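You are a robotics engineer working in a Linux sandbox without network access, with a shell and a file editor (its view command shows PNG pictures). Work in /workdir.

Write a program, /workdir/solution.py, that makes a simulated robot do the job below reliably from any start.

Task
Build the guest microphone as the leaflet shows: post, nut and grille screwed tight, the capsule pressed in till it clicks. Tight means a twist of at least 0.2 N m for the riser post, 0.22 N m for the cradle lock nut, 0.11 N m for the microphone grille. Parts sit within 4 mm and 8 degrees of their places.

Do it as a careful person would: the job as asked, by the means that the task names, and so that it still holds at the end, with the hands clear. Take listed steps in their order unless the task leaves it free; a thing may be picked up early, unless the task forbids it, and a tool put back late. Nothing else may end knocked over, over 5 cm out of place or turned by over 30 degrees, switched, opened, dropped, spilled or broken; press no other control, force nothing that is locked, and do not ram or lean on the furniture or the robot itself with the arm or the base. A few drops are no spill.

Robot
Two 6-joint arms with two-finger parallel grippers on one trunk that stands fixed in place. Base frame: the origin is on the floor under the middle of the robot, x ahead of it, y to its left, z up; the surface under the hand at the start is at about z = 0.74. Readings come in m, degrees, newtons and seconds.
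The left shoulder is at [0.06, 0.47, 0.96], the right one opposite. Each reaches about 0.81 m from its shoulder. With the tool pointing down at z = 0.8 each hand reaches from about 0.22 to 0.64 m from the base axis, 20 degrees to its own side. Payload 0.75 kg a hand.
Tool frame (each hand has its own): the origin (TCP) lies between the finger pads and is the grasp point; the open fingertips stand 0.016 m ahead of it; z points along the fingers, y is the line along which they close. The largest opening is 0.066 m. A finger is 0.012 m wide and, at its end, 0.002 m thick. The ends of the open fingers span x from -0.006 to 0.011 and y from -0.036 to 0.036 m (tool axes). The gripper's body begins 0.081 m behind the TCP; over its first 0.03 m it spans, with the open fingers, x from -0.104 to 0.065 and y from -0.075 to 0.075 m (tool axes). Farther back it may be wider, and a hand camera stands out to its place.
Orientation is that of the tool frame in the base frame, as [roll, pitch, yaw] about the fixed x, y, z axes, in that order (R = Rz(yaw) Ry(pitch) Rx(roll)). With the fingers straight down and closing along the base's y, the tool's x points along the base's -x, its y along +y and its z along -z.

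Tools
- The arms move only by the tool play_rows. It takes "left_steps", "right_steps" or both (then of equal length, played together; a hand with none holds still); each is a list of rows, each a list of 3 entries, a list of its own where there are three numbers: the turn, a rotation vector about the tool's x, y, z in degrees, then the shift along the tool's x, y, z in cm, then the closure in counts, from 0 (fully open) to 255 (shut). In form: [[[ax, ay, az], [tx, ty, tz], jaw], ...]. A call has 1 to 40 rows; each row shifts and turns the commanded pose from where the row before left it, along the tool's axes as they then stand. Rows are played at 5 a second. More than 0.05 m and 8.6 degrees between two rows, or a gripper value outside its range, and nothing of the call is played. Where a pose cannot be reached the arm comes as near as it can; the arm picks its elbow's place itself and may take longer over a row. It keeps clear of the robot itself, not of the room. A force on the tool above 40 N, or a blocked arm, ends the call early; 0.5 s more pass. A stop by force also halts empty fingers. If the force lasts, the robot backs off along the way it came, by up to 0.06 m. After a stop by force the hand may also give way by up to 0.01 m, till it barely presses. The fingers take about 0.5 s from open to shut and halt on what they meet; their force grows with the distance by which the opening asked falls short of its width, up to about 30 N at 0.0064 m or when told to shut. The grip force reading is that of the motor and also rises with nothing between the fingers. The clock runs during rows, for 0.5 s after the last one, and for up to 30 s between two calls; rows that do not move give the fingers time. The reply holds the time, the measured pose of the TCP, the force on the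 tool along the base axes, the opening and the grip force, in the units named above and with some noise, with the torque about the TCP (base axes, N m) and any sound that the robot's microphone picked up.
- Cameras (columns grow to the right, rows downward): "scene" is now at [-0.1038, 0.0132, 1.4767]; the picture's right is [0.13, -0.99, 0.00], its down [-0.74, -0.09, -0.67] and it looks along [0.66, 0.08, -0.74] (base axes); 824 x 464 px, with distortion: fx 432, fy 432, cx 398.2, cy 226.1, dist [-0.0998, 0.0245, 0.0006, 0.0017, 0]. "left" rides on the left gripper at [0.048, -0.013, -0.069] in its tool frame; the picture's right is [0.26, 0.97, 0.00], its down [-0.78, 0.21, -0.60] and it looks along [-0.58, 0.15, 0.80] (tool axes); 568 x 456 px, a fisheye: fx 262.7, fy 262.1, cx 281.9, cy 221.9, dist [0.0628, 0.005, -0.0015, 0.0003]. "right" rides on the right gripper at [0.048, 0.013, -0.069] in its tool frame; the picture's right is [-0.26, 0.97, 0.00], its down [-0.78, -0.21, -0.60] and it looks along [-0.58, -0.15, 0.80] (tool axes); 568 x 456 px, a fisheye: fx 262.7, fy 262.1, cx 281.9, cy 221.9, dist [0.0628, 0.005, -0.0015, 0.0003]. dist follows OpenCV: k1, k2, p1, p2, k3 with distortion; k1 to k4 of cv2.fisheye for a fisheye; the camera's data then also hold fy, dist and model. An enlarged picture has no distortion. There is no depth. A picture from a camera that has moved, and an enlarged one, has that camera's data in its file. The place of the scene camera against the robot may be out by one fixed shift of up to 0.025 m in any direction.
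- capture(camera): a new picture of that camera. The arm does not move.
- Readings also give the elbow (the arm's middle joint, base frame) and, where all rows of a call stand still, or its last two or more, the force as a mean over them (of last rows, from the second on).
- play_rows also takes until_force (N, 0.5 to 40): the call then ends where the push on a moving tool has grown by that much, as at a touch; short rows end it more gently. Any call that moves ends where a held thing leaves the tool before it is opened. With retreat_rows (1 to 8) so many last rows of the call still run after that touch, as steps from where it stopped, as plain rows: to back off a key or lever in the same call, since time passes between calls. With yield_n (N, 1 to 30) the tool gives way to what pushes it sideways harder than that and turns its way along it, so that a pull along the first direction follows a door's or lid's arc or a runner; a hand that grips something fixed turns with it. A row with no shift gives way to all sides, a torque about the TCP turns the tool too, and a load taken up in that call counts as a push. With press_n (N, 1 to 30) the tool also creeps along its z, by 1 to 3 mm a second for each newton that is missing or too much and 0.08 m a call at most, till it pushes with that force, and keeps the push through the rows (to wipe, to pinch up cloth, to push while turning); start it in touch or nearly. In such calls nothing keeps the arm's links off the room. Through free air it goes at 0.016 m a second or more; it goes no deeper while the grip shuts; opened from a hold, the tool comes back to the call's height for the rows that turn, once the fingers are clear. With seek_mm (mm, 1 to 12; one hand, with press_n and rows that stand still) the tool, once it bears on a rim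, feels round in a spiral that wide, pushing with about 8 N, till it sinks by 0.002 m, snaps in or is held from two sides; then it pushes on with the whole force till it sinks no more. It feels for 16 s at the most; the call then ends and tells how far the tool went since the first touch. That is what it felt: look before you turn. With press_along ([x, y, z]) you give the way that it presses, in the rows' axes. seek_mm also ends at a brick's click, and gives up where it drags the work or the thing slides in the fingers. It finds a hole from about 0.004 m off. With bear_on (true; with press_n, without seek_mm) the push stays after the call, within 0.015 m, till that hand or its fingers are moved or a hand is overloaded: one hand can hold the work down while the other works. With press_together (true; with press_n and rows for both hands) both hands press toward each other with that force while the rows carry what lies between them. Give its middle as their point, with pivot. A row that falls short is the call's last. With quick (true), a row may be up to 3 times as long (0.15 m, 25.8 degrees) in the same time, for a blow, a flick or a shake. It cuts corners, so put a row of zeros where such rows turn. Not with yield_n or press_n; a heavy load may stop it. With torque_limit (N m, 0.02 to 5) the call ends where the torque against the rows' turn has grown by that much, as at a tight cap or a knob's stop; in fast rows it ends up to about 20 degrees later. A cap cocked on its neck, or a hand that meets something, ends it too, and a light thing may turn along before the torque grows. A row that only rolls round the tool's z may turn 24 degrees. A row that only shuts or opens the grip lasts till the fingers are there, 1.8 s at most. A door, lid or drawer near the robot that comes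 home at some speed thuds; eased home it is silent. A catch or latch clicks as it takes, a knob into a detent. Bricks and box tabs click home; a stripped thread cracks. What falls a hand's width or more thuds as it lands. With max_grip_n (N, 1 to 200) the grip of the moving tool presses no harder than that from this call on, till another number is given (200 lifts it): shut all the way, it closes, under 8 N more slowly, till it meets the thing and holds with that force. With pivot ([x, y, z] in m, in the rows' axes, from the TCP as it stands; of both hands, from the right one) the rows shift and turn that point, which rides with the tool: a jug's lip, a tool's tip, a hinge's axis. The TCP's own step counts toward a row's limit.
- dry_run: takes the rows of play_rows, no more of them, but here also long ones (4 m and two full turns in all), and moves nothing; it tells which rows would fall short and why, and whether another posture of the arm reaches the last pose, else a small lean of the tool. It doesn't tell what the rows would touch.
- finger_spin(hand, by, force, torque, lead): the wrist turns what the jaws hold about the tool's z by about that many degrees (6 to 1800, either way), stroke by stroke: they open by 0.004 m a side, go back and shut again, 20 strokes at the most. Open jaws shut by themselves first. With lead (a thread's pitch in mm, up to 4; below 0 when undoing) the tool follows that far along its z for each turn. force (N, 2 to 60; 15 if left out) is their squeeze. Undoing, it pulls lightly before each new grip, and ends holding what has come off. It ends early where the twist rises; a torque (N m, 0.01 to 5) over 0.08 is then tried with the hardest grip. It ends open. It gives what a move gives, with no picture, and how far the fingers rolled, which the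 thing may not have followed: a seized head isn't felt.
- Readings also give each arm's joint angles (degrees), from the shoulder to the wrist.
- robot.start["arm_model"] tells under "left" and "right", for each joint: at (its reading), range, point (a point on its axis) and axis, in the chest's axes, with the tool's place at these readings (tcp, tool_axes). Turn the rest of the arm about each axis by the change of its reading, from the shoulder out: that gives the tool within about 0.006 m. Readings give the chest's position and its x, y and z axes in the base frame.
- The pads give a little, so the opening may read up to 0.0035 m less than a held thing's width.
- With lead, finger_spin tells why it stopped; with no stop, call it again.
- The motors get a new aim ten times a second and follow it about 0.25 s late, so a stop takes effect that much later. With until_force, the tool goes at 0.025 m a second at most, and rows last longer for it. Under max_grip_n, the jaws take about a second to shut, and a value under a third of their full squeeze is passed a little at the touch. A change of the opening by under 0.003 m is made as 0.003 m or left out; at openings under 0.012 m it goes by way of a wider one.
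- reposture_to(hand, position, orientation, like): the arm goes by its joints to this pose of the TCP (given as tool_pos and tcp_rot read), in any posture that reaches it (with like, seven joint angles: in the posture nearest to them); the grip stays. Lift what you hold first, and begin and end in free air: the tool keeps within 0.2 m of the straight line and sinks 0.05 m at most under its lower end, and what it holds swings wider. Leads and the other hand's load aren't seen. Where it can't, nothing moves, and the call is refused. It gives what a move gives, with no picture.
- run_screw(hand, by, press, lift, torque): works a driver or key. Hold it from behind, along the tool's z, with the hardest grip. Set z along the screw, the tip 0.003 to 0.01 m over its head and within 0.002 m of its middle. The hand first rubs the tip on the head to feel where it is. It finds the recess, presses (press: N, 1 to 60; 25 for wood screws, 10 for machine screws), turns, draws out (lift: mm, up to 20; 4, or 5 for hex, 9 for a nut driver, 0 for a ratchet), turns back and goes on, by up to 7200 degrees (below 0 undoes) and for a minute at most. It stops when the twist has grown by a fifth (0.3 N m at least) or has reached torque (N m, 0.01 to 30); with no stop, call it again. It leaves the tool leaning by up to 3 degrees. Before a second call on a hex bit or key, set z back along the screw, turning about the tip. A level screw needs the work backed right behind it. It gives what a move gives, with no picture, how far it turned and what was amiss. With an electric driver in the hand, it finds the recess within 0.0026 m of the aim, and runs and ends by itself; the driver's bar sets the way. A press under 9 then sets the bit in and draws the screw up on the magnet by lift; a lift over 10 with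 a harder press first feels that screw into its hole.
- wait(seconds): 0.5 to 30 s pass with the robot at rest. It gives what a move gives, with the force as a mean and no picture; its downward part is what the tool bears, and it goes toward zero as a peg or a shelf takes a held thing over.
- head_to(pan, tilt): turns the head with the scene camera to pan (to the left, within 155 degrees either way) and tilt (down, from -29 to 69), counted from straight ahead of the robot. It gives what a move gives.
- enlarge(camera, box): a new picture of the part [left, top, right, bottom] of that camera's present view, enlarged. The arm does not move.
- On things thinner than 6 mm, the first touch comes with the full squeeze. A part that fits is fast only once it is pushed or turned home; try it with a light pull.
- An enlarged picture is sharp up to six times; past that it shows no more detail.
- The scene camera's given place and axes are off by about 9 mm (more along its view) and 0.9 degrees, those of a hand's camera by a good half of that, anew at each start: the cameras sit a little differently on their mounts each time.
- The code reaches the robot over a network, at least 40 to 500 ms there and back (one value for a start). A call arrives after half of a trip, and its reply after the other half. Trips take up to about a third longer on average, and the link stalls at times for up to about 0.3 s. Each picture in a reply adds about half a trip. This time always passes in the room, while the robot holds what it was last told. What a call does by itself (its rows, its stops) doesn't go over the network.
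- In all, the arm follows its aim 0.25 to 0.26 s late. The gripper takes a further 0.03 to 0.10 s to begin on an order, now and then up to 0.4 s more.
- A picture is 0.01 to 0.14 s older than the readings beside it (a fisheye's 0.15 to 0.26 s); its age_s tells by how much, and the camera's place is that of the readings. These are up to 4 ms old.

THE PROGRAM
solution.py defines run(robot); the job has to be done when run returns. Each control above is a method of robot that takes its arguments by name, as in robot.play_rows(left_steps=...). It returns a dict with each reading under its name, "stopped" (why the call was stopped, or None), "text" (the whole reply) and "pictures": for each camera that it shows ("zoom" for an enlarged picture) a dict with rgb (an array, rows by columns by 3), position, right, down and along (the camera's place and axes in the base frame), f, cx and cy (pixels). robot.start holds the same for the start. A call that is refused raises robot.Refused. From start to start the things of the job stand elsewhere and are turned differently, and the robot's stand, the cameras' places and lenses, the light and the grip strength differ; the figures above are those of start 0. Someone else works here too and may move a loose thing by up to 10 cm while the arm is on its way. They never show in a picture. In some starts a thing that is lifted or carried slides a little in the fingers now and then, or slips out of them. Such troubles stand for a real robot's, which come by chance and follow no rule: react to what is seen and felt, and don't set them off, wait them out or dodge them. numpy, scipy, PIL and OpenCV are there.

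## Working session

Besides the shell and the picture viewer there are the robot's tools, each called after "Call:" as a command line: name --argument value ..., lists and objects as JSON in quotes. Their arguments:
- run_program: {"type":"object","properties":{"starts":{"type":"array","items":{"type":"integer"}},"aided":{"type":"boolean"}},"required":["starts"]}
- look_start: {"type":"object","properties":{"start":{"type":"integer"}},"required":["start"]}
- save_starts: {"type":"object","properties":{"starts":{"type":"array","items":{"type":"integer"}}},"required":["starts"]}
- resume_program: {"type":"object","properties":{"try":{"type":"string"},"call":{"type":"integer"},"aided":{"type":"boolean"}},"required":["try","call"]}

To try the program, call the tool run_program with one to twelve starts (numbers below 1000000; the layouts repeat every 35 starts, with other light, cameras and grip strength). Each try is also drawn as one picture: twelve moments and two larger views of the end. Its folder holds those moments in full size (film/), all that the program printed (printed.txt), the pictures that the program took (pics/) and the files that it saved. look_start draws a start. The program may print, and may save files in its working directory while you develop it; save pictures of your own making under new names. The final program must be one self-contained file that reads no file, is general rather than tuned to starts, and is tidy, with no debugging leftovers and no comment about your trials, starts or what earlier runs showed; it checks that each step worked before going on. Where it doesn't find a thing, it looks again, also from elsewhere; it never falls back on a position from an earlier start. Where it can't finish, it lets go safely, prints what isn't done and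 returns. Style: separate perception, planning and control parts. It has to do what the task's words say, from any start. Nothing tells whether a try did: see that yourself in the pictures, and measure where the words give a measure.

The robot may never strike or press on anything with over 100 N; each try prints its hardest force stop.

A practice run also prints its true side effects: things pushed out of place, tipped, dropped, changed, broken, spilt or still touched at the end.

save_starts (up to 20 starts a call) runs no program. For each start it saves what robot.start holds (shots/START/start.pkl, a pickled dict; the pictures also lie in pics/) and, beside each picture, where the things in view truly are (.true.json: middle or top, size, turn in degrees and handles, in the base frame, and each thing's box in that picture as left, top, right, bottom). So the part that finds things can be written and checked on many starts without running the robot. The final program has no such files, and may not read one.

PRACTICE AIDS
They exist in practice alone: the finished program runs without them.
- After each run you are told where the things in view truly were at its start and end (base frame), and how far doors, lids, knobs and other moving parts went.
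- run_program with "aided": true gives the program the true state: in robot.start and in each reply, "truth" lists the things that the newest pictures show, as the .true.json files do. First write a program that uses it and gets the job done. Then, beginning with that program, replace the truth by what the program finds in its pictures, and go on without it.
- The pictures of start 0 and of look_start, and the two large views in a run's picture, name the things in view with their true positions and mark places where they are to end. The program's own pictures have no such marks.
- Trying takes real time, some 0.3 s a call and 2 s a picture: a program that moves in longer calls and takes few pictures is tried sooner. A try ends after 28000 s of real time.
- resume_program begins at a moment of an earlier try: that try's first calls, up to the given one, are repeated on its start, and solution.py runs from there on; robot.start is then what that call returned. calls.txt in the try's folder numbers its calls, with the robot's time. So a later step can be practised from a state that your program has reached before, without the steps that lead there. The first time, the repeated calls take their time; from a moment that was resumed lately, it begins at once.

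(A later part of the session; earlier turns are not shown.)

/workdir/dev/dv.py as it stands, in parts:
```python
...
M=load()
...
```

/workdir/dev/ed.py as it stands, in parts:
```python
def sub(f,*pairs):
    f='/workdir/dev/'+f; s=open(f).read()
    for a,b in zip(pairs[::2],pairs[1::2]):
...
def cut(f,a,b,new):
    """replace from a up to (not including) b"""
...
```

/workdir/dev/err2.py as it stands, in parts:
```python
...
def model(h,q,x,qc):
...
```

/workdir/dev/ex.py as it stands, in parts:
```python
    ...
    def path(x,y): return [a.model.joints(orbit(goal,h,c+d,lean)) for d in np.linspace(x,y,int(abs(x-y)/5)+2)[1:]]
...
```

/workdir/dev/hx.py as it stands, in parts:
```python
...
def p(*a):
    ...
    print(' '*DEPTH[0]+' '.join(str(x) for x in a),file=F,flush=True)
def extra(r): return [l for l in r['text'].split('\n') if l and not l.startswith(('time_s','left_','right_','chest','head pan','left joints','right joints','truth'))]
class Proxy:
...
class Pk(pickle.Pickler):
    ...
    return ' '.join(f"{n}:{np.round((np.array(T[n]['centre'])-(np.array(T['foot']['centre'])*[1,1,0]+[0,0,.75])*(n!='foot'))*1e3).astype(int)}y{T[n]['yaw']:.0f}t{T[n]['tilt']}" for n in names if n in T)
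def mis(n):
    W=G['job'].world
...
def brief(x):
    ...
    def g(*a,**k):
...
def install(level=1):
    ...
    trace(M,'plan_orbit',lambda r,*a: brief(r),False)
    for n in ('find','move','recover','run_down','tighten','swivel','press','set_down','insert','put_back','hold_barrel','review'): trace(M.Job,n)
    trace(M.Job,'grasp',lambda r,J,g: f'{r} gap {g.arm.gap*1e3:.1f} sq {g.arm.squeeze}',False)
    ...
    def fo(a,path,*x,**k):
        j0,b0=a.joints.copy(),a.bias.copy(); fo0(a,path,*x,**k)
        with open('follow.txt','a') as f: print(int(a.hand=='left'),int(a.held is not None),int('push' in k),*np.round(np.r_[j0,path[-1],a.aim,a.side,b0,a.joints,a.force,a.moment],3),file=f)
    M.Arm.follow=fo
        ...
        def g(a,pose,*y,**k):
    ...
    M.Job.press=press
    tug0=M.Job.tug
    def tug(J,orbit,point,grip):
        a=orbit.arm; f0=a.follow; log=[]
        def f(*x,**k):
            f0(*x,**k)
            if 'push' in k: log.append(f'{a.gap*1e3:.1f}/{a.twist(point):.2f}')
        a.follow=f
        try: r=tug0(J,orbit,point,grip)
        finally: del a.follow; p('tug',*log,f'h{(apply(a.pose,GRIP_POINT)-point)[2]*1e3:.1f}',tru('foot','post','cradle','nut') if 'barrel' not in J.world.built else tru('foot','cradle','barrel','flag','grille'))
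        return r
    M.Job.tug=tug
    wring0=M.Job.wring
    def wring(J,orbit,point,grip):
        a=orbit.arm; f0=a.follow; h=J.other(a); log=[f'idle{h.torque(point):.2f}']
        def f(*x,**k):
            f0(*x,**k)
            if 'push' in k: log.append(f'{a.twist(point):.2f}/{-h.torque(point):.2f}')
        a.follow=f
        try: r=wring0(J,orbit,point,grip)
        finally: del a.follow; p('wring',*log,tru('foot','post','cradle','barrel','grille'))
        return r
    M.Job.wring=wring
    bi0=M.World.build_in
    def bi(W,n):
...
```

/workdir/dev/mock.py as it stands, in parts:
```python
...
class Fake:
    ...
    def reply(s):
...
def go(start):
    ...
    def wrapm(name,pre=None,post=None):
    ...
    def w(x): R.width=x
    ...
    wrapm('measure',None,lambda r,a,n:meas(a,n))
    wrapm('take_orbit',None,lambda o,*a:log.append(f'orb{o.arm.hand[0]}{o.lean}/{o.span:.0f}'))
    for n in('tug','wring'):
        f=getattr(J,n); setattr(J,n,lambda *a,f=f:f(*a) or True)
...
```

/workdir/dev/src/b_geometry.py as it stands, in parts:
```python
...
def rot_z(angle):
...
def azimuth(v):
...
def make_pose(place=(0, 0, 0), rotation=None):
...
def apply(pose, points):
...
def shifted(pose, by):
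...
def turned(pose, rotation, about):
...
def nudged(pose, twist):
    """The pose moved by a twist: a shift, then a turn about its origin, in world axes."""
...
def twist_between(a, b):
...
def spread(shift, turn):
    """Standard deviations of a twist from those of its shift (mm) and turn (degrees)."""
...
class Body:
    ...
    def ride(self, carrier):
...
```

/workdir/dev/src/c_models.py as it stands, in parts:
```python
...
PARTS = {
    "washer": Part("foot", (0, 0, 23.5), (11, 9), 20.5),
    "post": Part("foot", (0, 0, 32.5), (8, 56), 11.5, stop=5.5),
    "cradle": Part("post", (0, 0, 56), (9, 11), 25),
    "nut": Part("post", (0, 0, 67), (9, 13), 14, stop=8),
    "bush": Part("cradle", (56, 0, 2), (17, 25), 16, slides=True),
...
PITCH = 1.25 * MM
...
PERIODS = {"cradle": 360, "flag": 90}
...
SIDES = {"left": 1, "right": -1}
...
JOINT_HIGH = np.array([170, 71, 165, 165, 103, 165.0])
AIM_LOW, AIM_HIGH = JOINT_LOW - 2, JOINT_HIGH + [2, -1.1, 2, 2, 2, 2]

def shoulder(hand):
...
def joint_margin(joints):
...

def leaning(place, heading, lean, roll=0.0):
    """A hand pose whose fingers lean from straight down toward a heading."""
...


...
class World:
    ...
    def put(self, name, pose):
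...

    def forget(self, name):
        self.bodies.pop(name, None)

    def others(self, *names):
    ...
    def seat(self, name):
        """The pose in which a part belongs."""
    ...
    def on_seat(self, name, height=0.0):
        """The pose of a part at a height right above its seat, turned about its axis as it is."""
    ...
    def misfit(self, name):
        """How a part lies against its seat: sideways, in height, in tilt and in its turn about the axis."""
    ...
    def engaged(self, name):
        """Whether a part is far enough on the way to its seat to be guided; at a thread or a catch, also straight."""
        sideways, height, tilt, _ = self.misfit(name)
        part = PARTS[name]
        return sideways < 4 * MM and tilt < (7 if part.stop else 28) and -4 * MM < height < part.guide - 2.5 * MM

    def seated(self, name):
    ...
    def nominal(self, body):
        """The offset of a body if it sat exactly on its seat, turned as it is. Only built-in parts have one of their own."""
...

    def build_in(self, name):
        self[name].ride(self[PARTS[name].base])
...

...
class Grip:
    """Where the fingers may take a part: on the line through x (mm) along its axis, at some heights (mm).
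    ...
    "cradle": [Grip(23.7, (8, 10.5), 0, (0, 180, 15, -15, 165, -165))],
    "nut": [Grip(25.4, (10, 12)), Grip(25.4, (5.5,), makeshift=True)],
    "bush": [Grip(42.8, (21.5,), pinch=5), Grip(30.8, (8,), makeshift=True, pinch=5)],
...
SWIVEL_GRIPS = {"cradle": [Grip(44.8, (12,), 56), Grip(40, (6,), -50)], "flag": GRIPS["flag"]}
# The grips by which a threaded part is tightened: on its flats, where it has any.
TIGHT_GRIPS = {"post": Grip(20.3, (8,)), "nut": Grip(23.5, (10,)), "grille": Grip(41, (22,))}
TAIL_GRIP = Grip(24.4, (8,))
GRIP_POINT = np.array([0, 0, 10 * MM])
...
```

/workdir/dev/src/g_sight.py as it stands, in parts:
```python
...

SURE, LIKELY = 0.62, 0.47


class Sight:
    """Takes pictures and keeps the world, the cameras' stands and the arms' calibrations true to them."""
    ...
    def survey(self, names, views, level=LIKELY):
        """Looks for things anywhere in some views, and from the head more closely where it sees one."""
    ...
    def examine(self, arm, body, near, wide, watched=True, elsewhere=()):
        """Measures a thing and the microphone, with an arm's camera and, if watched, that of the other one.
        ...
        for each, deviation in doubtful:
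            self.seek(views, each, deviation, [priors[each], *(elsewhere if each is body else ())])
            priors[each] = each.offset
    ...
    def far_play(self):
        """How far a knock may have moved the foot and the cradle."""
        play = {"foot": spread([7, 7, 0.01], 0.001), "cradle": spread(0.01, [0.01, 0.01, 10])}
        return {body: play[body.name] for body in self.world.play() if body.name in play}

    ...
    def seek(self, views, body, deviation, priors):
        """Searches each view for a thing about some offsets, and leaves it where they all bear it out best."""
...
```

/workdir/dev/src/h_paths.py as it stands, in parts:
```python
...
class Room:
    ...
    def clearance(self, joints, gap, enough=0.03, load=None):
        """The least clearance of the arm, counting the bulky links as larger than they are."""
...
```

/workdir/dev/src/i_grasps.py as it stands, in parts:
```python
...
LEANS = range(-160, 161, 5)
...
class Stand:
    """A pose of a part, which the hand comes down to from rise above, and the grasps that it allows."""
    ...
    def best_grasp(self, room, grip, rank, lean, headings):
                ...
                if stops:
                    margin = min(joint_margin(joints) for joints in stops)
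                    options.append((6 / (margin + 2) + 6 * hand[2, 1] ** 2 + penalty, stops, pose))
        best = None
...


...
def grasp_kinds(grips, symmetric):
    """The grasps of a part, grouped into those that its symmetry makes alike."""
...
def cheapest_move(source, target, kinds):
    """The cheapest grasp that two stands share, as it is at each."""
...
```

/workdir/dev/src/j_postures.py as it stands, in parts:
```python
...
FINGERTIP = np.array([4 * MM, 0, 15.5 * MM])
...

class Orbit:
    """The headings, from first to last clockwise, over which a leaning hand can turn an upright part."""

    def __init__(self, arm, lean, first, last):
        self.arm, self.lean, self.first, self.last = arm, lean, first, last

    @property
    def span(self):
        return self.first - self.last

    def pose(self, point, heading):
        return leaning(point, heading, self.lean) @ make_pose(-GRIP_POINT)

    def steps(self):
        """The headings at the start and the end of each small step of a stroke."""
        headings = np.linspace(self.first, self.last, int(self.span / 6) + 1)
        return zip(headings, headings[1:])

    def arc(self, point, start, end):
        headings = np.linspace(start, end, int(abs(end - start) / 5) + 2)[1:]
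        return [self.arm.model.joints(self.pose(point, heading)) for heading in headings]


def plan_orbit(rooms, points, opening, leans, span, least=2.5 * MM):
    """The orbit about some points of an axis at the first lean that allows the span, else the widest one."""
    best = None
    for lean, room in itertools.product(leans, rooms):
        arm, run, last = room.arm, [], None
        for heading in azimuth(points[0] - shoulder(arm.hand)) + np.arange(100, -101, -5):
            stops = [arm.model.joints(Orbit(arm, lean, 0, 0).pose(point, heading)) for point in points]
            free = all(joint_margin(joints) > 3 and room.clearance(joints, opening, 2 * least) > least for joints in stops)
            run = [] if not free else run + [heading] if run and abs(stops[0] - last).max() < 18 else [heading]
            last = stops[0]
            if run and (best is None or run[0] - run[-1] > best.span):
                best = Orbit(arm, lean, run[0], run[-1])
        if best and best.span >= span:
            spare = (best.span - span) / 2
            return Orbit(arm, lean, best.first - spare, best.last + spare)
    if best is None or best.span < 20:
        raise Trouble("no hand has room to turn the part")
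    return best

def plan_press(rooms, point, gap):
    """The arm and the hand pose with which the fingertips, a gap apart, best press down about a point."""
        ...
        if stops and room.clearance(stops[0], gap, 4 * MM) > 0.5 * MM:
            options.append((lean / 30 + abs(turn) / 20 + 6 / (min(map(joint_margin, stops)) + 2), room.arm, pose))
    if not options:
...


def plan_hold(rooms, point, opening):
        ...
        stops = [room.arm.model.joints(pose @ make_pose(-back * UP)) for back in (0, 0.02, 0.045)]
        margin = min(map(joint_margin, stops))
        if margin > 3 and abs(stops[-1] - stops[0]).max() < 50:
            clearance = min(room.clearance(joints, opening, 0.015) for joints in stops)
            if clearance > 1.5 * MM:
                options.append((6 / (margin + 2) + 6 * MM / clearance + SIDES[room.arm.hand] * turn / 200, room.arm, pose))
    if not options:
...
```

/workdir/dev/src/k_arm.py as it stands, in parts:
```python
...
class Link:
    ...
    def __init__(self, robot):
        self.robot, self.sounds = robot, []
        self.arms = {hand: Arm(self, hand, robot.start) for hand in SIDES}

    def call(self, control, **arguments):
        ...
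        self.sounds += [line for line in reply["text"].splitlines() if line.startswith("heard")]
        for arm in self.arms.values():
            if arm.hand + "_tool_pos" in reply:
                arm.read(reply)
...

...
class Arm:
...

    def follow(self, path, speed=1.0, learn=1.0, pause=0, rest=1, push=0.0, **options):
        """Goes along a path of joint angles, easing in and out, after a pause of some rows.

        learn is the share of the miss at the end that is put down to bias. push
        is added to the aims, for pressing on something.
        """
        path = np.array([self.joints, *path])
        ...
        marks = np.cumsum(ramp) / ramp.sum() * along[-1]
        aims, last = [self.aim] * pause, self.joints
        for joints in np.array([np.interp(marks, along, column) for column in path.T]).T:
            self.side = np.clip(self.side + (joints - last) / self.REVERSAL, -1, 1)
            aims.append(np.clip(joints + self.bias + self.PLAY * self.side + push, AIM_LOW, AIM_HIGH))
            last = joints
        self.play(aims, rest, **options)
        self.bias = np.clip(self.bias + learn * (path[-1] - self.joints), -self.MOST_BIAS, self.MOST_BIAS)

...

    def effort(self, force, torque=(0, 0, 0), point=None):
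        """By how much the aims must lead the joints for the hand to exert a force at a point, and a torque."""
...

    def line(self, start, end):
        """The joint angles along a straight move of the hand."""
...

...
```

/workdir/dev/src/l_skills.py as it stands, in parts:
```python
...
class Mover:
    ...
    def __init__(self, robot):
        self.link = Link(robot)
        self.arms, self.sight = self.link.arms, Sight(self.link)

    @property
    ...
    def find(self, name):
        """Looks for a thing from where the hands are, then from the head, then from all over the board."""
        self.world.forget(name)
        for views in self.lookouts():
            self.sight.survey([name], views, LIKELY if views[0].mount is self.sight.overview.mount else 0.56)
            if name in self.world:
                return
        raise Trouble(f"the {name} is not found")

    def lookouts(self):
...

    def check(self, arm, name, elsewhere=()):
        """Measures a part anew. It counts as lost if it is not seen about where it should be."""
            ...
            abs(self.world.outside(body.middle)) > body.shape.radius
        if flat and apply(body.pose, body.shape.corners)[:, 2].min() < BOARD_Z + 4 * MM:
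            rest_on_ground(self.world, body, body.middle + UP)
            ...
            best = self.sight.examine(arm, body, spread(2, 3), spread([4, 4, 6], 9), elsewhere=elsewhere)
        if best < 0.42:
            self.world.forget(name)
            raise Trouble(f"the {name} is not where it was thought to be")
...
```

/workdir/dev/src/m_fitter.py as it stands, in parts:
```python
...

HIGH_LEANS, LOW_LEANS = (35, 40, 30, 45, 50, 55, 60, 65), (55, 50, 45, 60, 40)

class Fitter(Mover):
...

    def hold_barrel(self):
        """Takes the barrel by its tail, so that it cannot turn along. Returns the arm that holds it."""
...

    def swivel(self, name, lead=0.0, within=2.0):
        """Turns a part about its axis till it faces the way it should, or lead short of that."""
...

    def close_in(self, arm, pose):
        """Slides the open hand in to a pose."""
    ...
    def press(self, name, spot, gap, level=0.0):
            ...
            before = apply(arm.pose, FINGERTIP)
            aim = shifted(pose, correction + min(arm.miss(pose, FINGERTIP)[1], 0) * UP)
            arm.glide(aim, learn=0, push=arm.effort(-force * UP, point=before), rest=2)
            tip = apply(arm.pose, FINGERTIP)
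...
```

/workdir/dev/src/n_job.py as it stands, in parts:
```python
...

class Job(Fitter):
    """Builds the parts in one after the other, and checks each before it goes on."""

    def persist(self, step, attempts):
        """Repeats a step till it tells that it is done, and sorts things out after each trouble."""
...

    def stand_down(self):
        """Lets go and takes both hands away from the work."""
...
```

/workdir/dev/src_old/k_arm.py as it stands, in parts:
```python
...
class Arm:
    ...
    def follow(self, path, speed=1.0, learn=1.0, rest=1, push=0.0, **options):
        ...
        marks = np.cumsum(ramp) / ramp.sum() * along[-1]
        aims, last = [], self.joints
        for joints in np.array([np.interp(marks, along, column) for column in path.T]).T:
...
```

```bash
cd /workdir/dev; cp -r src src_042; cat > e1.py <<'E'
from ed import *
# ---- arm
sub('src/k_arm.py',
'''    def follow(self, path, speed=1.0, learn=1.0, pause=0, rest=1, push=0.0, **options):
        """Goes along a path of joint angles, easing in and out, after a pause of some rows.

        learn is the share of the miss at the end that is put down to bias. push
        is added to the aims, for pressing on something.
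        """''','''    def follow(self, path, speed=1.0, learn=1.0, rest=1, push=0.0):
        """Goes along a path of joint angles, easing in and out.

        learn is the share of the miss at the end that is put down to bias. push
        is the force with which the fingertips bear down on what holds them up.
        """''',
'aims, last = [self.aim] * pause, self.joints','aims, last = [], self.joints',
'''            aims.append(np.clip(joints + self.bias + self.PLAY * self.side + push, AIM_LOW, AIM_HIGH))''',
'''            lead = self.bias + self.PLAY * self.side + (push * self.give(joints) if push else 0)
            aims.append(np.clip(joints + lead, AIM_LOW, AIM_HIGH))''',
'''        self.play(aims, rest, **options)
        self.bias''','''        self.play(aims, rest)
        self.bias''',
'''        self.robot, self.sounds = robot, []''','''        self.robot, self.sounds, self.time = robot, [], 0.0''',
'''        for arm in self.arms.values():
            if arm.hand + "_tool_pos" in reply:''','''        self.time = reply.get("time_s", self.time)
        for arm in self.arms.values():
            if arm.hand + "_tool_pos" in reply:''')
cut('src/k_arm.py','    def effort(','    def line(','''    def give(self, joints):
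        """By how much the aims must lead some joint angles for each newton with which the fingertips bear down."""
        heights = np.array([apply(self.model.pose(joints + step), FINGERTIP)[2] for step in (0, *0.01 * np.eye(6))])
        levers = np.degrees((heights[0] - heights[1:]) / 0.01)
        return np.degrees(levers / self.STIFFNESS)

''')
# ---- models
sub('src/c_models.py',
'''def leaning(place''','''def awkwardness(stops):
    """The cost of working through some postures: near a joint's limit, or so stretched that the hand is unsteady."""
    return 6 / (min(map(joint_margin, stops)) + 2) + max(STEADY_ELBOW - stops[0][2], 0) / 12


def leaning(place''',
'''AIM_LOW, AIM_HIGH =''','''STEADY_ELBOW = 45
AIM_LOW, AIM_HIGH =''',
'''    def forget(self, name):
        self.bodies.pop(name, None)''','''    def forget(self, name):
        if name not in self.built:
            self.bodies.pop(name, None)''',
'''        return sideways < 4 * MM and tilt < (7 if part.stop else 28) and -4 * MM < height < part.guide - 2.5 * MM
''','''        return sideways < 4 * MM and tilt < (7 if part.stop else 28) and height < part.guide - 2.5 * MM

    def sunken(self, name):
        """Whether a part is thought to stand below its seat, where it cannot be."""
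        return PARTS[name].base in self and self.misfit(name)[0] < 8 * MM and self.misfit(name)[1] < -3 * MM
''',
'''    def build_in(self, name):''','''    def turns(self, body, offset):
        """An offset of a body and, if it is built in and can swivel, the same at other turns."""
        period = PERIODS.get(body.name, 1) if body.name in self.built else 1
        return [offset @ make_pose(rotation=rot_z(angle)) for angle in np.arange(0, period, 22.5)]

    def build_in(self, name):''',
'''"nut": [Grip(25.4, (10, 12))''','''"nut": [Grip(25.4, (10, 12))''',
'''# The grips by which a threaded part is tightened: on its flats, where it has any.
TIGHT_GRIPS = {"post": Grip(20.3, (8,)), "nut": Grip(23.5, (10,)), "grille": Grip(41, (22,))}''',
'''# The grips by which a threaded part is run down, and by which it is tightened: on its flats, where it has any.
SPIN_GRIPS = {"post": Grip(22, (38,)), "nut": Grip(25.4, (11.5,)), "grille": Grip(41, (22,))}
TIGHT_GRIPS = {"post": Grip(21.5, (9,)), "nut": Grip(24.5, (11,)), "grille": Grip(41, (22,))}''')
# ---- grasps
sub('src/i_grasps.py','''                    margin = min(joint_margin(joints) for joints in stops)
                    options.append((6 / (margin + 2) + 6 * hand[2, 1] ** 2 + penalty, stops, pose))''',
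'''                    options.append((awkwardness(stops) + 6 * hand[2, 1] ** 2 + penalty, stops, pose))''')
# ---- postures
cut('src/j_postures.py','class Orbit:','def plan_press','''class Orbit:
    """The headings, from first to last clockwise, over which a leaning hand can turn an upright part."""

    def __init__(self, arm, opening, lean, first, last):
        self.arm, self.opening, self.lean, self.first, self.last = arm, opening, lean, first, last

    @property
    def span(self):
        return self.first - self.last

    def pose(self, point, heading):
        return leaning(point, heading, self.lean) @ make_pose(-GRIP_POINT)

    def steps(self, start):
        """The headings at the start and the end of each small step of a stroke."""
        headings = np.linspace(start, self.last, round((start - self.last) / 5) + 1)
        return zip(headings, headings[1:])

    def arc(self, point, start, end):
        headings = np.linspace(start, end, int(abs(end - start) / 5) + 2)[1:]
        return [self.arm.model.joints(self.pose(point, heading)) for heading in headings]

    def square_to(self, heading):
        """The best start of a stroke on eight flats, to which the fingers are square at a heading."""
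        start = self.first - (self.first - heading) % 45
        return start if start > self.last + 19 else self.first


def free_orbits(room, points, opening, lean, elbow):
    """The orbits at a lean about some points of an axis that are clear and keep the elbow bent."""
    arm, run, last = room.arm, [], None
    for heading in azimuth(points[0] - shoulder(arm.hand)) + np.arange(100, -101, -5):
        stops = [arm.model.joints(leaning(point, heading, lean) @ make_pose(-GRIP_POINT)) for point in points]
        free = all(joint_margin(joints) > 3 and joints[2] > elbow and room.clearance(joints, opening, 5 * MM) > 2.5 * MM
                   for joints in stops)
        run = [] if not free else run + [heading] if run and abs(stops[0] - last).max() < 18 else [heading]
        last = stops[0]
        if run:
            yield Orbit(arm, opening, lean, run[0], run[-1])


def plan_orbit(rooms, points, opening, leans, span):
    """The orbit at the first lean that allows the span, else the widest one. A stretched arm is the last resort."""
    best = None
    for elbow, enough in ((STEADY_ELBOW, 50), (STEADY_ELBOW - 7, 40), (0, 20)):
        for lean, room in itertools.product(leans, rooms):
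            for orbit in free_orbits(room, points, opening, lean, elbow):
                best = orbit if best is None or orbit.span > best.span + 1 else best
            if best and best.span > span - 1:
                break
        if best and best.span > enough - 1:
            spare = max(best.span - span, 0) / 2
            return Orbit(best.arm, opening, best.lean, best.first - spare, best.last + spare)
    raise Trouble("no hand has room to turn the part")


''')
sub('src/j_postures.py','lean / 30 + abs(turn) / 20 + 6 / (min(map(joint_margin, stops)) + 2), room.arm','lean / 30 + abs(turn) / 20 + awkwardness(stops), room.arm',
'''        margin = min(map(joint_margin, stops))
        if margin > 3 and''','''        if min(map(joint_margin, stops)) > 3 and''',
'''options.append((6 / (margin + 2) + 6 * MM / clearance + SIDES[room.arm.hand] * turn / 200, room.arm, pose))''',
'''cost = awkwardness(stops) + 6 * MM / clearance + SIDES[room.arm.hand] * turn / 200
                options.append((cost, room.arm, pose))''')
# ---- sight
sub('src/g_sight.py','''            self.seek(views, each, deviation, [priors[each], *(elsewhere if each is body else ())])''',
'''            self.seek(views, each, deviation, [*self.world.turns(each, priors[each]), *(elsewhere if each is body else ())])''',
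'''        """How far a knock may have moved the foot and the cradle."""
        play = {"foot": spread([7, 7, 0.01], 0.001), "cradle": spread(0.01, [0.01, 0.01, 10])}
        return {body: play[body.name] for body in self.world.play() if body.name in play}''',
'''        """How far a knock may have moved the foot and the cradle."""
        play = {"foot": spread([7, 7, 0.01], 0.001), "cradle": SWIVEL}
        return {body: play[body.name] for body in self.world.play() if body.name in play}''',
'''SURE, LIKELY = 0.62, 0.47
''','''SURE, LIKELY = 0.62, 0.47
SWIVEL = spread(0.01, [0.01, 0.01, 10])
''')
# ---- skills
sub('src/l_skills.py','''        if flat and apply''','''        if name in self.world.built:
            best = self.sight.examine(arm, body, self.world.play()[body], SWIVEL)
        elif flat and apply''',
'''        if best < 0.42:
            self.world.forget(name)''','''        if best < 0.42 or self.world.sunken(name):
            self.world.forget(name)''',
'''        """Looks for a thing from where the hands are, then from the head, then from all over the board."""
        self.world.forget(name)
        for views in self.lookouts():
            self.sight.survey([name], views, LIKELY if views[0].mount is self.sight.overview.mount else 0.56)
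            if name in self.world:
                return
        raise Trouble(f"the {name} is not found")
''','''        """Looks for a thing at its seat, from where the hands are, from the head, and then from all over the board."""
        if name in self.tried and self.find_at_seat(name):
            return
        for views in self.lookouts():
            self.sight.survey([name], views, LIKELY if views[0].mount is self.sight.overview.mount else 0.56)
            if name in self.world:
                return
        raise Trouble(f"the {name} is not found")

    def find_at_seat(self, name):
        for arm in self.arms.values():
            self.stand_by(arm)
        self.world.put(name, self.world.seat(name))
        heights = [self.world.on_seat(name, share * PARTS[name].guide) for share in (0.5, 1)]
        best = self.sight.examine(self.arms["left"], self.world[name], spread(2, 3), spread([4, 4, 6], 9), True, heights)
        if best < 0.56 or self.world.sunken(name):
            self.world.forget(name)
        return name in self.world
''',
'''        self.arms, self.sight = self.link.arms, Sight(self.link)
''','''        self.arms, self.sight, self.tried = self.link.arms, Sight(self.link), set()
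''',
'''        part = PARTS[name]
        top, inside =''','''        part = PARTS[name]
        self.tried.add(name)
        top, inside =''')
# ---- fitter
cut('src/m_fitter.py','HIGH_LEANS, LOW','    def hold_barrel','''HIGH_LEANS, LOW_LEANS = (35, 40, 45, 30, 50, 55, 60, 65), (50, 45, 55, 40, 60)


class Fitter(Mover):
    """Works on parts that already stand on the microphone."""

    def on_axis(self, name, height):
        return apply(self.world.seat(name), height * UP)

    def height(self, name):
        return self.world.misfit(name)[1]

    def measure(self, arm, name):
        """Measures a part that stands on its thread."""
        best = self.sight.examine(arm, self.world[name], spread([0.5, 0.5, 1.5], [1, 1, 0.01]), spread([1, 1, 3], 2))
        if name in self.world.built:
            self.world[name].offset = self.world.nominal(self.world[name])
        elif best < 0.52 or self.world.sunken(name):
            self.check(arm, name, level=0.52)
        if not self.world.engaged(name):
            raise Trouble(f"the {name} does not stand straight on its thread")

    def take_orbit(self, name, grip, spare, span):
        """Brings a hand round a threaded part, at the start of the orbit on which it best turns it."""
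        points = [self.on_axis(name, grip.heights[0] + above) for above in (max(self.height(name), 0), 0)]
        leans = LOW_LEANS if grip is TIGHT_GRIPS["post"] else HIGH_LEANS
        orbit = plan_orbit(self.rooms(name, "washer").values(), points, grip.width + spare, leans, span)
        self.stand_by(self.other(orbit.arm))
        self.approach(orbit.arm, orbit.pose(points[0], orbit.first), orbit.opening)
        self.measure(orbit.arm, name)
        pose = orbit.pose(self.on_axis(name, grip.heights[0] + max(self.height(name), 0)), orbit.first)
        for share in (0.3, 0):
            orbit.arm.glide(shifted(nudged(pose, share * twist_between(pose, orbit.arm.pose)), 2 * MM * UP), learn=0.7)
        return orbit

    def take_hold(self, orbit, point, heading, force, tries=3):
        orbit.arm.settle(orbit.pose(point, heading), 1.2 * MM, 1.3 * MM, GRIP_POINT, tries)
        orbit.arm.shut(force)

    def go_back(self, orbit, point, start, end):
        """Lets go at one heading, and takes the open hand round to another."""
        orbit.arm.relax()
        orbit.arm.open(orbit.opening)
        orbit.arm.follow(orbit.arc(point, start, end), learn=0.7, rest=2)

    def run_down(self, name, rest):
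        """Turns a part down its thread with long, light strokes, till it stands rest above its seat.

        The first strokes bear down harder, as the part is loose till the thread has caught.
        """
        if self.height(name) < rest + 0.3 * MM:
            return
        grip, idle = SPIN_GRIPS[name], 0
        orbit = self.take_orbit(name, grip, 10 * MM, 100)
        gain = PITCH * orbit.span / 360
        while self.height(name) > rest + 0.5 * gain:
            before = self.height(name)
            loose = before > PARTS[name].stop - 1.1 * MM
            strokes = int(np.clip((before - rest) / gain, 1, 2 if loose else 5))
            for stroke in range(strokes):
                point = self.on_axis(name, grip.heights[0] + before - stroke * gain)
                self.take_hold(orbit, point, orbit.first, LIGHT, 6 if loose else 3)
                orbit.arm.follow(orbit.arc(point, orbit.first, orbit.last), 0.8, learn=0, push=4 if loose else 1)
                self.go_back(orbit, point, orbit.last, orbit.first)
            self.measure(orbit.arm, name)
            idle = idle + strokes if before - self.height(name) < 0.3 * strokes * gain else 0
            if idle > 9 or idle > 1 and self.height(name) < rest + MM:
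                break
        self.let_go(orbit.arm, orbit.opening)
        if self.height(name) > rest + MM:
            raise Trouble(f"the {name} does not go down its thread")

    def tighten(self, name, force, times):
        """Turns a part by its flats till it has stood still, and forced the fingers open, some times in a row.

        The squeeze on the flats limits the twist to about one and a half times what is asked for.
        """
        grip, stalls, lift = TIGHT_GRIPS[name], 0, 0.0
        orbit = self.take_orbit(name, grip, 7.5 * MM, 60)
        arm, heading = orbit.arm, orbit.first
        for _ in range(12 + 2 * times):
            point = self.on_axis(name, grip.heights[0] + lift)
            self.take_hold(orbit, point, heading, force)
            if arm.gap < grip.width - 3 * MM or lift > 3.5 * MM:
                raise Trouble(f"the fingers have not closed on the {name}")
            if arm.gap > grip.width + 3 * MM:
                lift, end = lift + MM, heading
            else:
                end, forced, carried = self.tug(orbit, point, heading, 2 if name == "post" else 0)
                stalls, heading = 0 if carried else stalls + forced, orbit.square_to(end + 16 * forced)
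            if stalls == times:
                self.let_go(arm, orbit.opening)
                return
            self.go_back(orbit, point + lift * UP, end, heading)
            self.measure(arm, name)
        raise Trouble(f"the {name} does not come tight")

    def tug(self, orbit, point, heading, push):
        """One stroke in small steps, which ends where the fingers are forced off the flats.

        Returns the heading at its end, whether they were, and whether the part has gone along for a good way.
        """
        arm, gaps = orbit.arm, [orbit.arm.gap]
        for start, heading in orbit.steps(heading):
            arm.follow(orbit.arc(point, start, heading), 0.5, learn=0, push=push)
            gaps.append(arm.gap)
            if abs(gaps[-1] - gaps[-2]) > 2 * MM:
                return heading, False, False
            if gaps[-1] > min(gaps) + 0.7 * MM:
                break
        return heading, gaps[-1] > min(gaps) + 0.7 * MM, sum(gap < min(gaps) + 0.4 * MM for gap in gaps) > 5

    def loosen(self, name):
        """Undoes a tight part by about a quarter of a turn."""
        grip = TIGHT_GRIPS[name]
        orbit = self.take_orbit(name, grip, 7.5 * MM, 60)
        point = self.on_axis(name, grip.heights[0])
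        for _ in range(2):
            self.go_back(orbit, point, orbit.first, orbit.last)
            self.take_hold(orbit, point, orbit.last, FIRM)
            orbit.arm.follow(orbit.arc(point, orbit.last, orbit.first), 0.4, learn=0)
        self.let_go(orbit.arm, orbit.opening)

    def wring(self, name):
        """Turns a round part on in small steps against the other hand, till both have felt a tight thread."""
        grip = TIGHT_GRIPS[name]
        orbit = self.take_orbit(name, grip, 10 * MM, 70)
        arm, holder = orbit.arm, self.other(orbit.arm)
        for _ in range(10):
            point, felt = self.on_axis(name, grip.heights[0]), []
            idle = holder.torque(point)
            self.take_hold(orbit, point, orbit.first, SNUG)
            for start, end in orbit.steps(orbit.first):
                arm.follow(orbit.arc(point, start, end), 0.5, learn=0, push=2)
                felt.append(min(idle - holder.torque(point), arm.twist(point) + 0.05))
                if felt[-1] > 0.19 or sum(twist > 0.145 for twist in felt) > 2:
                    self.let_go(arm, orbit.opening)
                    return
            self.go_back(orbit, point, orbit.last, orbit.first)
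            self.measure(arm, name)
        raise Trouble(f"the {name} does not come tight")

''')
cut('src/m_fitter.py','    def swivel(','    def close_in','''    def take_to_swivel(self, name, turn, leans=LEANS):
        """Closes a hand on a part that is built in, to turn it by an angle or a share of it. Returns both."""
        body = self.world[name]
        kinds = [kind for kind in grasp_kinds(SWIVEL_GRIPS[name], False) if kind[2] in leans]
        start = Stand(self.rooms(), name, body.pose, 0.02)
        for limit in (50, 30, 15):
            turn = np.clip(turn, -limit, limit)
            end = Stand(self.rooms(name), name, turned(body.pose, rot_z(turn), body.place), 0.02, final=True)
            grasp, _ = cheapest_move(start, end, kinds) or (None, None)
            if grasp:
                self.stand_by(self.other(grasp.arm))
                self.approach(grasp.arm, body.pose @ grasp.pose, grasp.opening)
                self.check(grasp.arm, name)
                self.close_in(grasp.arm, body.pose @ grasp.pose)
                grasp.arm.shut(LIGHT)
                return grasp, limit
        raise Trouble(f"no grasp to turn the {name} by is free")

    def swivel(self, name, lead=0.0, within=2.0):
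        """Turns a part about its axis till it faces the way it should, or lead short of that."""
        body = self.world[name]
        for _ in range(9):
            if abs(lead - self.world.misfit(name)[3]) < within:
                return
            grasp, limit = self.take_to_swivel(name, lead - self.world.misfit(name)[3])
            arm, turn = grasp.arm, np.clip(lead - self.world.misfit(name)[3], -limit, limit)
            angles = np.linspace(0, turn + np.sign(turn) * 0.7, int(abs(turn) / 5) + 2)[1:]
            arm.follow([arm.model.joints(turned(arm.pose, rot_z(angle), body.place)) for angle in angles], 0.2, 0, 2)
            self.let_go(arm, grasp.opening)
            body.pose = turned(body.pose, rot_z(turn), body.place)
            self.check(arm, name)
        if abs(lead - self.world.misfit(name)[3]) > 4:
            raise Trouble(f"the {name} does not turn to its place")

''')
sub('src/m_fitter.py','''            aim = shifted(pose, correction + min(arm.miss(pose, FINGERTIP)[1], 0) * UP)
            arm.glide(aim, learn=0, push=arm.effort(-force * UP, point=before), rest=2)''',
'''            arm.glide(shifted(pose, correction + min(arm.miss(pose, FINGERTIP)[1], 0) * UP), learn=0, push=force, rest=2)''')
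sub('src/l_skills.py','''    def check(self, arm, name, elsewhere=()):''','''    def check(self, arm, name, elsewhere=(), level=0.42):''','''        if best < 0.42 or''','''        if best < level or''')
# ---- job
cut('src/n_job.py','class Job(','    def stand_down','''PATIENCE = 6000
CRADLE_LEAD = 1.5


class Job(Fitter):
    """Builds the parts in one after the other, and checks each before it goes on."""

    def persist(self, step, attempts):
        """Repeats a step till it tells that it is done, and sorts things out after each trouble."""
        last = None
        for _ in range(attempts):
            if self.link.time > PATIENCE:
                raise Trouble("the job takes too long")
            try:
                if last:
                    self.recover()
                last = None
                if step():
                    return
            except Trouble as trouble:
                print(f"Trying again: {trouble}.")
                last = trouble
        raise last or Trouble("a part does not get to its place")

    def recover(self):
        for arm in self.arms.values():
            self.release(arm)
        self.review()

    def build(self, name):
        """Takes a part one step further. Tells whether it is built in."""
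        for needed in ("foot", name):
            if needed not in self.world:
                self.find(needed)
        if not self.world.engaged(name):
            self.move(name, lambda: self.world.seat(name))
            return False
        self.world[name].ride(self.world[PARTS[name].base])
        special = {"post": self.screw_post, "nut": self.screw_nut, "capsule": self.click_home, "grille": self.screw_grille}
        special.get(name, self.press_home)(name)
        self.world.build_in(name)
        return True

    def screw_post(self, name):
        self.run_down(name, 0.7 * MM)
        self.tighten(name, FIRM, 4)

    def screw_nut(self, name):
        """Locks the cradle the right way round. If the post yields and takes it along, the nut is undone again."""
        self.run_down(name, 0.7 * MM)
        for _ in range(3):
            if self.locked:
                self.unlock_cradle()
            self.swivel("cradle", CRADLE_LEAD, 1.7)
            self.tighten(name, TIGHT, 2)
            self.locked = True
            self.check(self.arms["left"], "cradle")
            if abs(self.world.misfit("cradle")[3]) < 4:
                return
        raise Trouble("the cradle does not stay the right way round")

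    def unlock_cradle(self):
        grasp, _ = self.take_to_swivel("cradle", 0, range(50, 91, 5))
        grasp.arm.steadying = True
        self.loosen("nut")
        self.locked = False
        self.let_go(grasp.arm, grasp.opening)

    def screw_grille(self, name):
        holder = self.hold_barrel()
        self.run_down(name, 0.5 * MM)
        self.wring(name)
        self.let_go(holder, TAIL_GRIP.width + 12 * MM)

    def secure_nut(self):
        """Tightens the nut once more, and the post through it, as work on the cradle's end may have eased them."""
        self.tighten("nut", TIGHT, 2)
        return True

    def square_flag(self):
        """Turns the flag back, which the barrel has taken along while the grille was screwed on."""
        for arm in self.arms.values():
            self.stand_by(arm)
        self.check(self.arms["right"], "flag")
        self.swivel("flag", within=2.5)
        return True

    def assemble(self):
        self.prepare()
        for name in PARTS:
            self.persist(lambda: self.build(name), 14)
            if name == "grille":
                self.persist(self.secure_nut, 3)
                self.persist(self.square_flag, 4)

''')
sub('src/n_job.py','''    def persist(''','''    locked = False

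    def persist(''')
# ---- harness
cut('hx.py','    tug0=M.Job.tug','    bi0=M.World','''    tug0=M.Job.tug
    def tug(J,orbit,point,heading,push):
        a=orbit.arm; f0=a.follow; log=[f'{heading:.0f}:',f'{a.gap*1e3:.1f}']
        def f(*x,**k):
            f0(*x,**k); log.append(f'{a.gap*1e3:.1f}/{a.twist(point)*100:.0f}')
        a.follow=f; r=None
        try: r=tug0(J,orbit,point,heading,push)
        finally: del a.follow; p('tug',*log,r and 'F'*int(r[1])+'C'*int(r[2]),f'h{(apply(a.pose,GRIP_POINT)-point)[2]*1e3:.1f}',yaws('foot','post','cradle','nut'))
        return r
    M.Job.tug=tug
    wring0=M.Job.wring
    def wring(J,name):
        log=[]; t0=M.Arm.twist
        def t(a,point):
            r=t0(a,point); log.append(f'{r*100:.0f}/{-J.other(a).torque(point)*100:.0f}'); return r
        M.Arm.twist=t; p('wring',yaws('foot','post','cradle','nut','barrel','grille'))
        try: wring0(J,name)
        finally: M.Arm.twist=t0; p('wrung',*log,yaws('foot','post','cradle','nut','barrel','grille'))
    M.Job.wring=wring
''')
sub('hx.py',"def mis(n):","""def yaws(*names):
    T=G['R'].truth
    return ('%d,%d '%tuple(np.round(np.array(T['foot']['centre'][:2])*1e3)) if 'foot' in T else '')+' '.join(f"{n[0]}{T[n]['yaw']:.0f}" for n in names if n in T)
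def mis(n):""","'hold_barrel','review')","'hold_barrel','review','loosen','find_at_seat')","'left joints','right joints','truth'","'left joints','right joints','truth','stops so far'","int('push' in k)","int(k.get('push',0))")
E
python e1.py; python - <<'E'
import sys; sys.path.insert(0,'/workdir/dev')
from ed import *
cut('mock.py',"    for n in('tug','wring'):","    def bi(","""    J.tug=lambda *a,f=J.tug:(f(*a)[0],True,False)
    M.Arm.torque=lambda a,p:-R.n*.05*a.steadying; M.Arm.twist=lambda a,p:.3
    def tight(n,*a,f=J.tighten):
        f(n,*a)
        if n=='nut' and not hasattr(J,'once'): J.once=1; W['cradle'].pose=turned(W['cradle'].pose,rot_z(-25),W['cradle'].place)
    J.tighten=tight
    wrapm('take_to_swivel',None,lambda r,*a:log.append('sw'+brief(r[0])))
""")
sub('mock.py',"wrapm('take_orbit',None,lambda o,*a:log.append(f'orb{o.arm.hand[0]}{o.lean}/{o.span:.0f}'))","wrapm('take_orbit',lambda n,g,*a:w(g.width),lambda o,n,g,*a:log.append(f'orb{o.arm.hand[0]}{o.lean}/{o.span:.0f}e{min(j[2] for j in o.arc(J.on_axis(n,g.heights[0]),o.first,o.last)):.0f}'))")
E
export OPENBLAS_NUM_THREADS=1; nproc; for s in 0 4 7 14 19 10; do python mock.py $s > /tmp/m$s.txt 2>&1 & done; wait; cat /tmp/m{0,4,7,14,19,10}.txt | cut -c1-900
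```

```text
2
== 0 sim 1612 calls 737 cpu 66
  washer:l-35/35c1.3 >l-35/35c1.4 | post:l-65/21c1.0 >l-65/65c0.5 orbl35/100e59 orbr40/60e56 | cradle:l-35/35c1.1 >l-35/35c1.0 | nut:l-20/20c1.1 >l-20/20c0.9 orbl35/100e57 swl60/60c0.9 orbl35/60e70 swl65/65c0.9 orbr35/60e46 swr30/30c1.0 orbl35/60e70 | bush:l-55/55c0.9 >l-55/55c1.1 | barrel:r-70/70c0.9 >r-70/70c0.5 | flag:r30/30c1.1 >r30/30c0.7 | ring:r-45/45c1.2 >r-45/45c1.4 | capsule:r80/10c0.9 >r80/80c0.8 | grille:r-55/55c0.9 >r-55/55c0.5 orbl50/90e48 orbl40/70e46 | orbl35/60e59 swr35/35c1.0 windscreen:l-50/50c1.2 >l-50/50c0.5 
 
== 4 sim 1613 calls 742 cpu 79
  washer:l-10/10c1.2 >l-10/10c1.3 | post:l60/27c1.0 >l60/60c0.5 orbl35/100e73 orbl50/60e58 | cradle:l-50/50c1.1 >l-50/50c1.0 | nut:l-10/10c0.9 >l-10/10c0.9 orbl35/100e71 swl-65/65c0.9 orbl35/60e82 swl60/60c0.9 orbr35/60e63 swl15/15c0.9 orbl35/60e82 | bush:l55/55c0.9 >l55/55c1.1 | barrel:r65/65c0.9 >r65/65c0.4 | flag:r-25/25c0.9 >r-25/25c0.5 | ring:r-65/43c1.0 >r-65/65c1.3 | capsule:r80/11c0.9 >r80/80c0.8 | grille:r-115/23c1.0 >side-0r-115/25c0.5 grille:r-80/10c0.9 >r-80/80c0.5 orbl40/100e49 orbl35/70e56 | orbl35/60e68 swr30/30c0.9 windscreen:l-50/50c1.1 >l-50/50c0.5 
 
== 7 sim 1631 calls 747 cpu 81
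  washer:l-35/35c1.3 >l-35/35c1.4 | post:l-65/25c1.5 >l-65/65c0.6 orbl35/100e57 orbr55/60e58 | cradle:l-40/40c1.3 >l-40/40c1.1 | nut:l-45/25c1.1 >l-45/45c0.8 orbl35/100e55 swr15/15c0.9 orbl35/60e69 swr55/55c0.9 orbl35/60e69 swr15/15c0.9 orbl35/60e69 | bush:l45/45c0.9 >l45/45c1.1 | barrel:r-65/65c0.9 >r-65/65c0.4 | flag:r-50/50c0.9 >r-50/50c0.5 | ring:r-10/10c1.1 >r-10/10c1.3 | capsule:r80/14c3.3 >r80/80c0.8 | grille:r-55/55c0.9 >r-55/55c0.5 orbl50/80e51 orbl45/70e50 | orbl35/60e61 swr20/20c0.9 windscreen:l60/60c1.2 >l60/60c0.5 
 
== 14 sim 1622 calls 748 cpu 59
  washer:l-35/35c1.3 >l-35/35c1.5 | post:l80/14c1.7 >l80/80c0.7 orbl40/90e49 orbl40/60e62 | cradle:l-50/50c1.1 >l-50/50c1.0 | nut:l-35/35c1.2 >l-35/35c0.9 orbl45/100e46 swl65/65c1.0 orbl35/60e54 swl55/55c1.0 orbr45/50e45 swr35/35c1.0 orbl35/60e54 | bush:l55/55c0.9 >l55/55c1.2 | barrel:r65/65c0.9 >r65/65c0.5 | flag:r45/45c1.0 >r45/45c0.6 | ring:r-65/46c1.2 >r-65/65c1.4 | capsule:r100/10c1.0 >side0r100/10c0.8 capsule:r80/10c0.9 >r80/80c0.8 | grille:r-55/55c0.9 >r-55/55c0.5 orbl50/60e46 orbl50/60e46 | orbl35/60e46 swr45/45c1.0 windscreen:l55/55c1.2 >l55/55c0.6 
 
== 19 sim 1664 calls 776 cpu 72
  washer:l-35/35c1.3 >l-35/35c1.5 | post:l70/20c0.9 >l70/70c0.5 orbr35/100e52 orbl40/60e62 | cradle:l-50/50c1.1 >l-50/50c1.1 | nut:l-35/35c1.2 >l-35/35c0.9 orbr35/100e50 swr65/65c0.9 orbl35/60e55 swr60/60c0.9 orbl35/60e55 swr20/20c0.9 orbl35/60e55 | bush:l55/55c1.0 >l55/55c1.2 | barrel:r-35/35c0.9 >r-35/35c0.4 | flag:r-25/25c1.0 >r-25/25c0.5 | ring:r-20/20c1.1 >r-20/20c1.4 | capsule:r-135/45c1.7 >side0r-135/45c1.4 capsule:r80/10c0.9 >r80/80c0.8 | grille:r-125/34c1.1 >side-0r-125/35c0.5 grille:r-80/10c0.9 >r-80/80c0.5 orbl50/50e49 orbl50/50e49 | orbl35/60e49 swr25/25c1.0 windscreen:l-55/55c1.2 >l-55/55c0.6 
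 
== 10 sim 1634 calls 759 cpu 70
  washer:l-35/35c1.3 >l-35/35c1.5 | post:l110/20c1.0 >side0l110/20c0.9 post:l75/15c0.9 >l75/75c0.6 orbr35/100e52 orbl40/60e62 | cradle:l-30/30c1.2 >l-30/30c1.1 | nut:l-35/35c1.2 >l-35/35c0.9 orbr35/100e50 swr20/20c0.9 orbl35/60e55 swl65/65c0.9 orbr35/60e65 swr20/20c0.9 orbl35/60e55 | bush:l-55/55c0.9 >l-55/55c1.2 | barrel:r-70/70c0.9 >r-70/70c0.4 | flag:r45/45c1.0 >r45/45c0.5 | ring:r-15/15c1.1 >r-15/15c1.4 | capsule:r-70/20c0.9 >r-70/70c0.8 | grille:r45/45c1.0 >r45/45c0.5 orbl50/50e49 orbl50/50e49 | orbl35/60e49 swr25/25c1.0 windscreen:l60/60c1.2 >l60/60c0.6 
 
```

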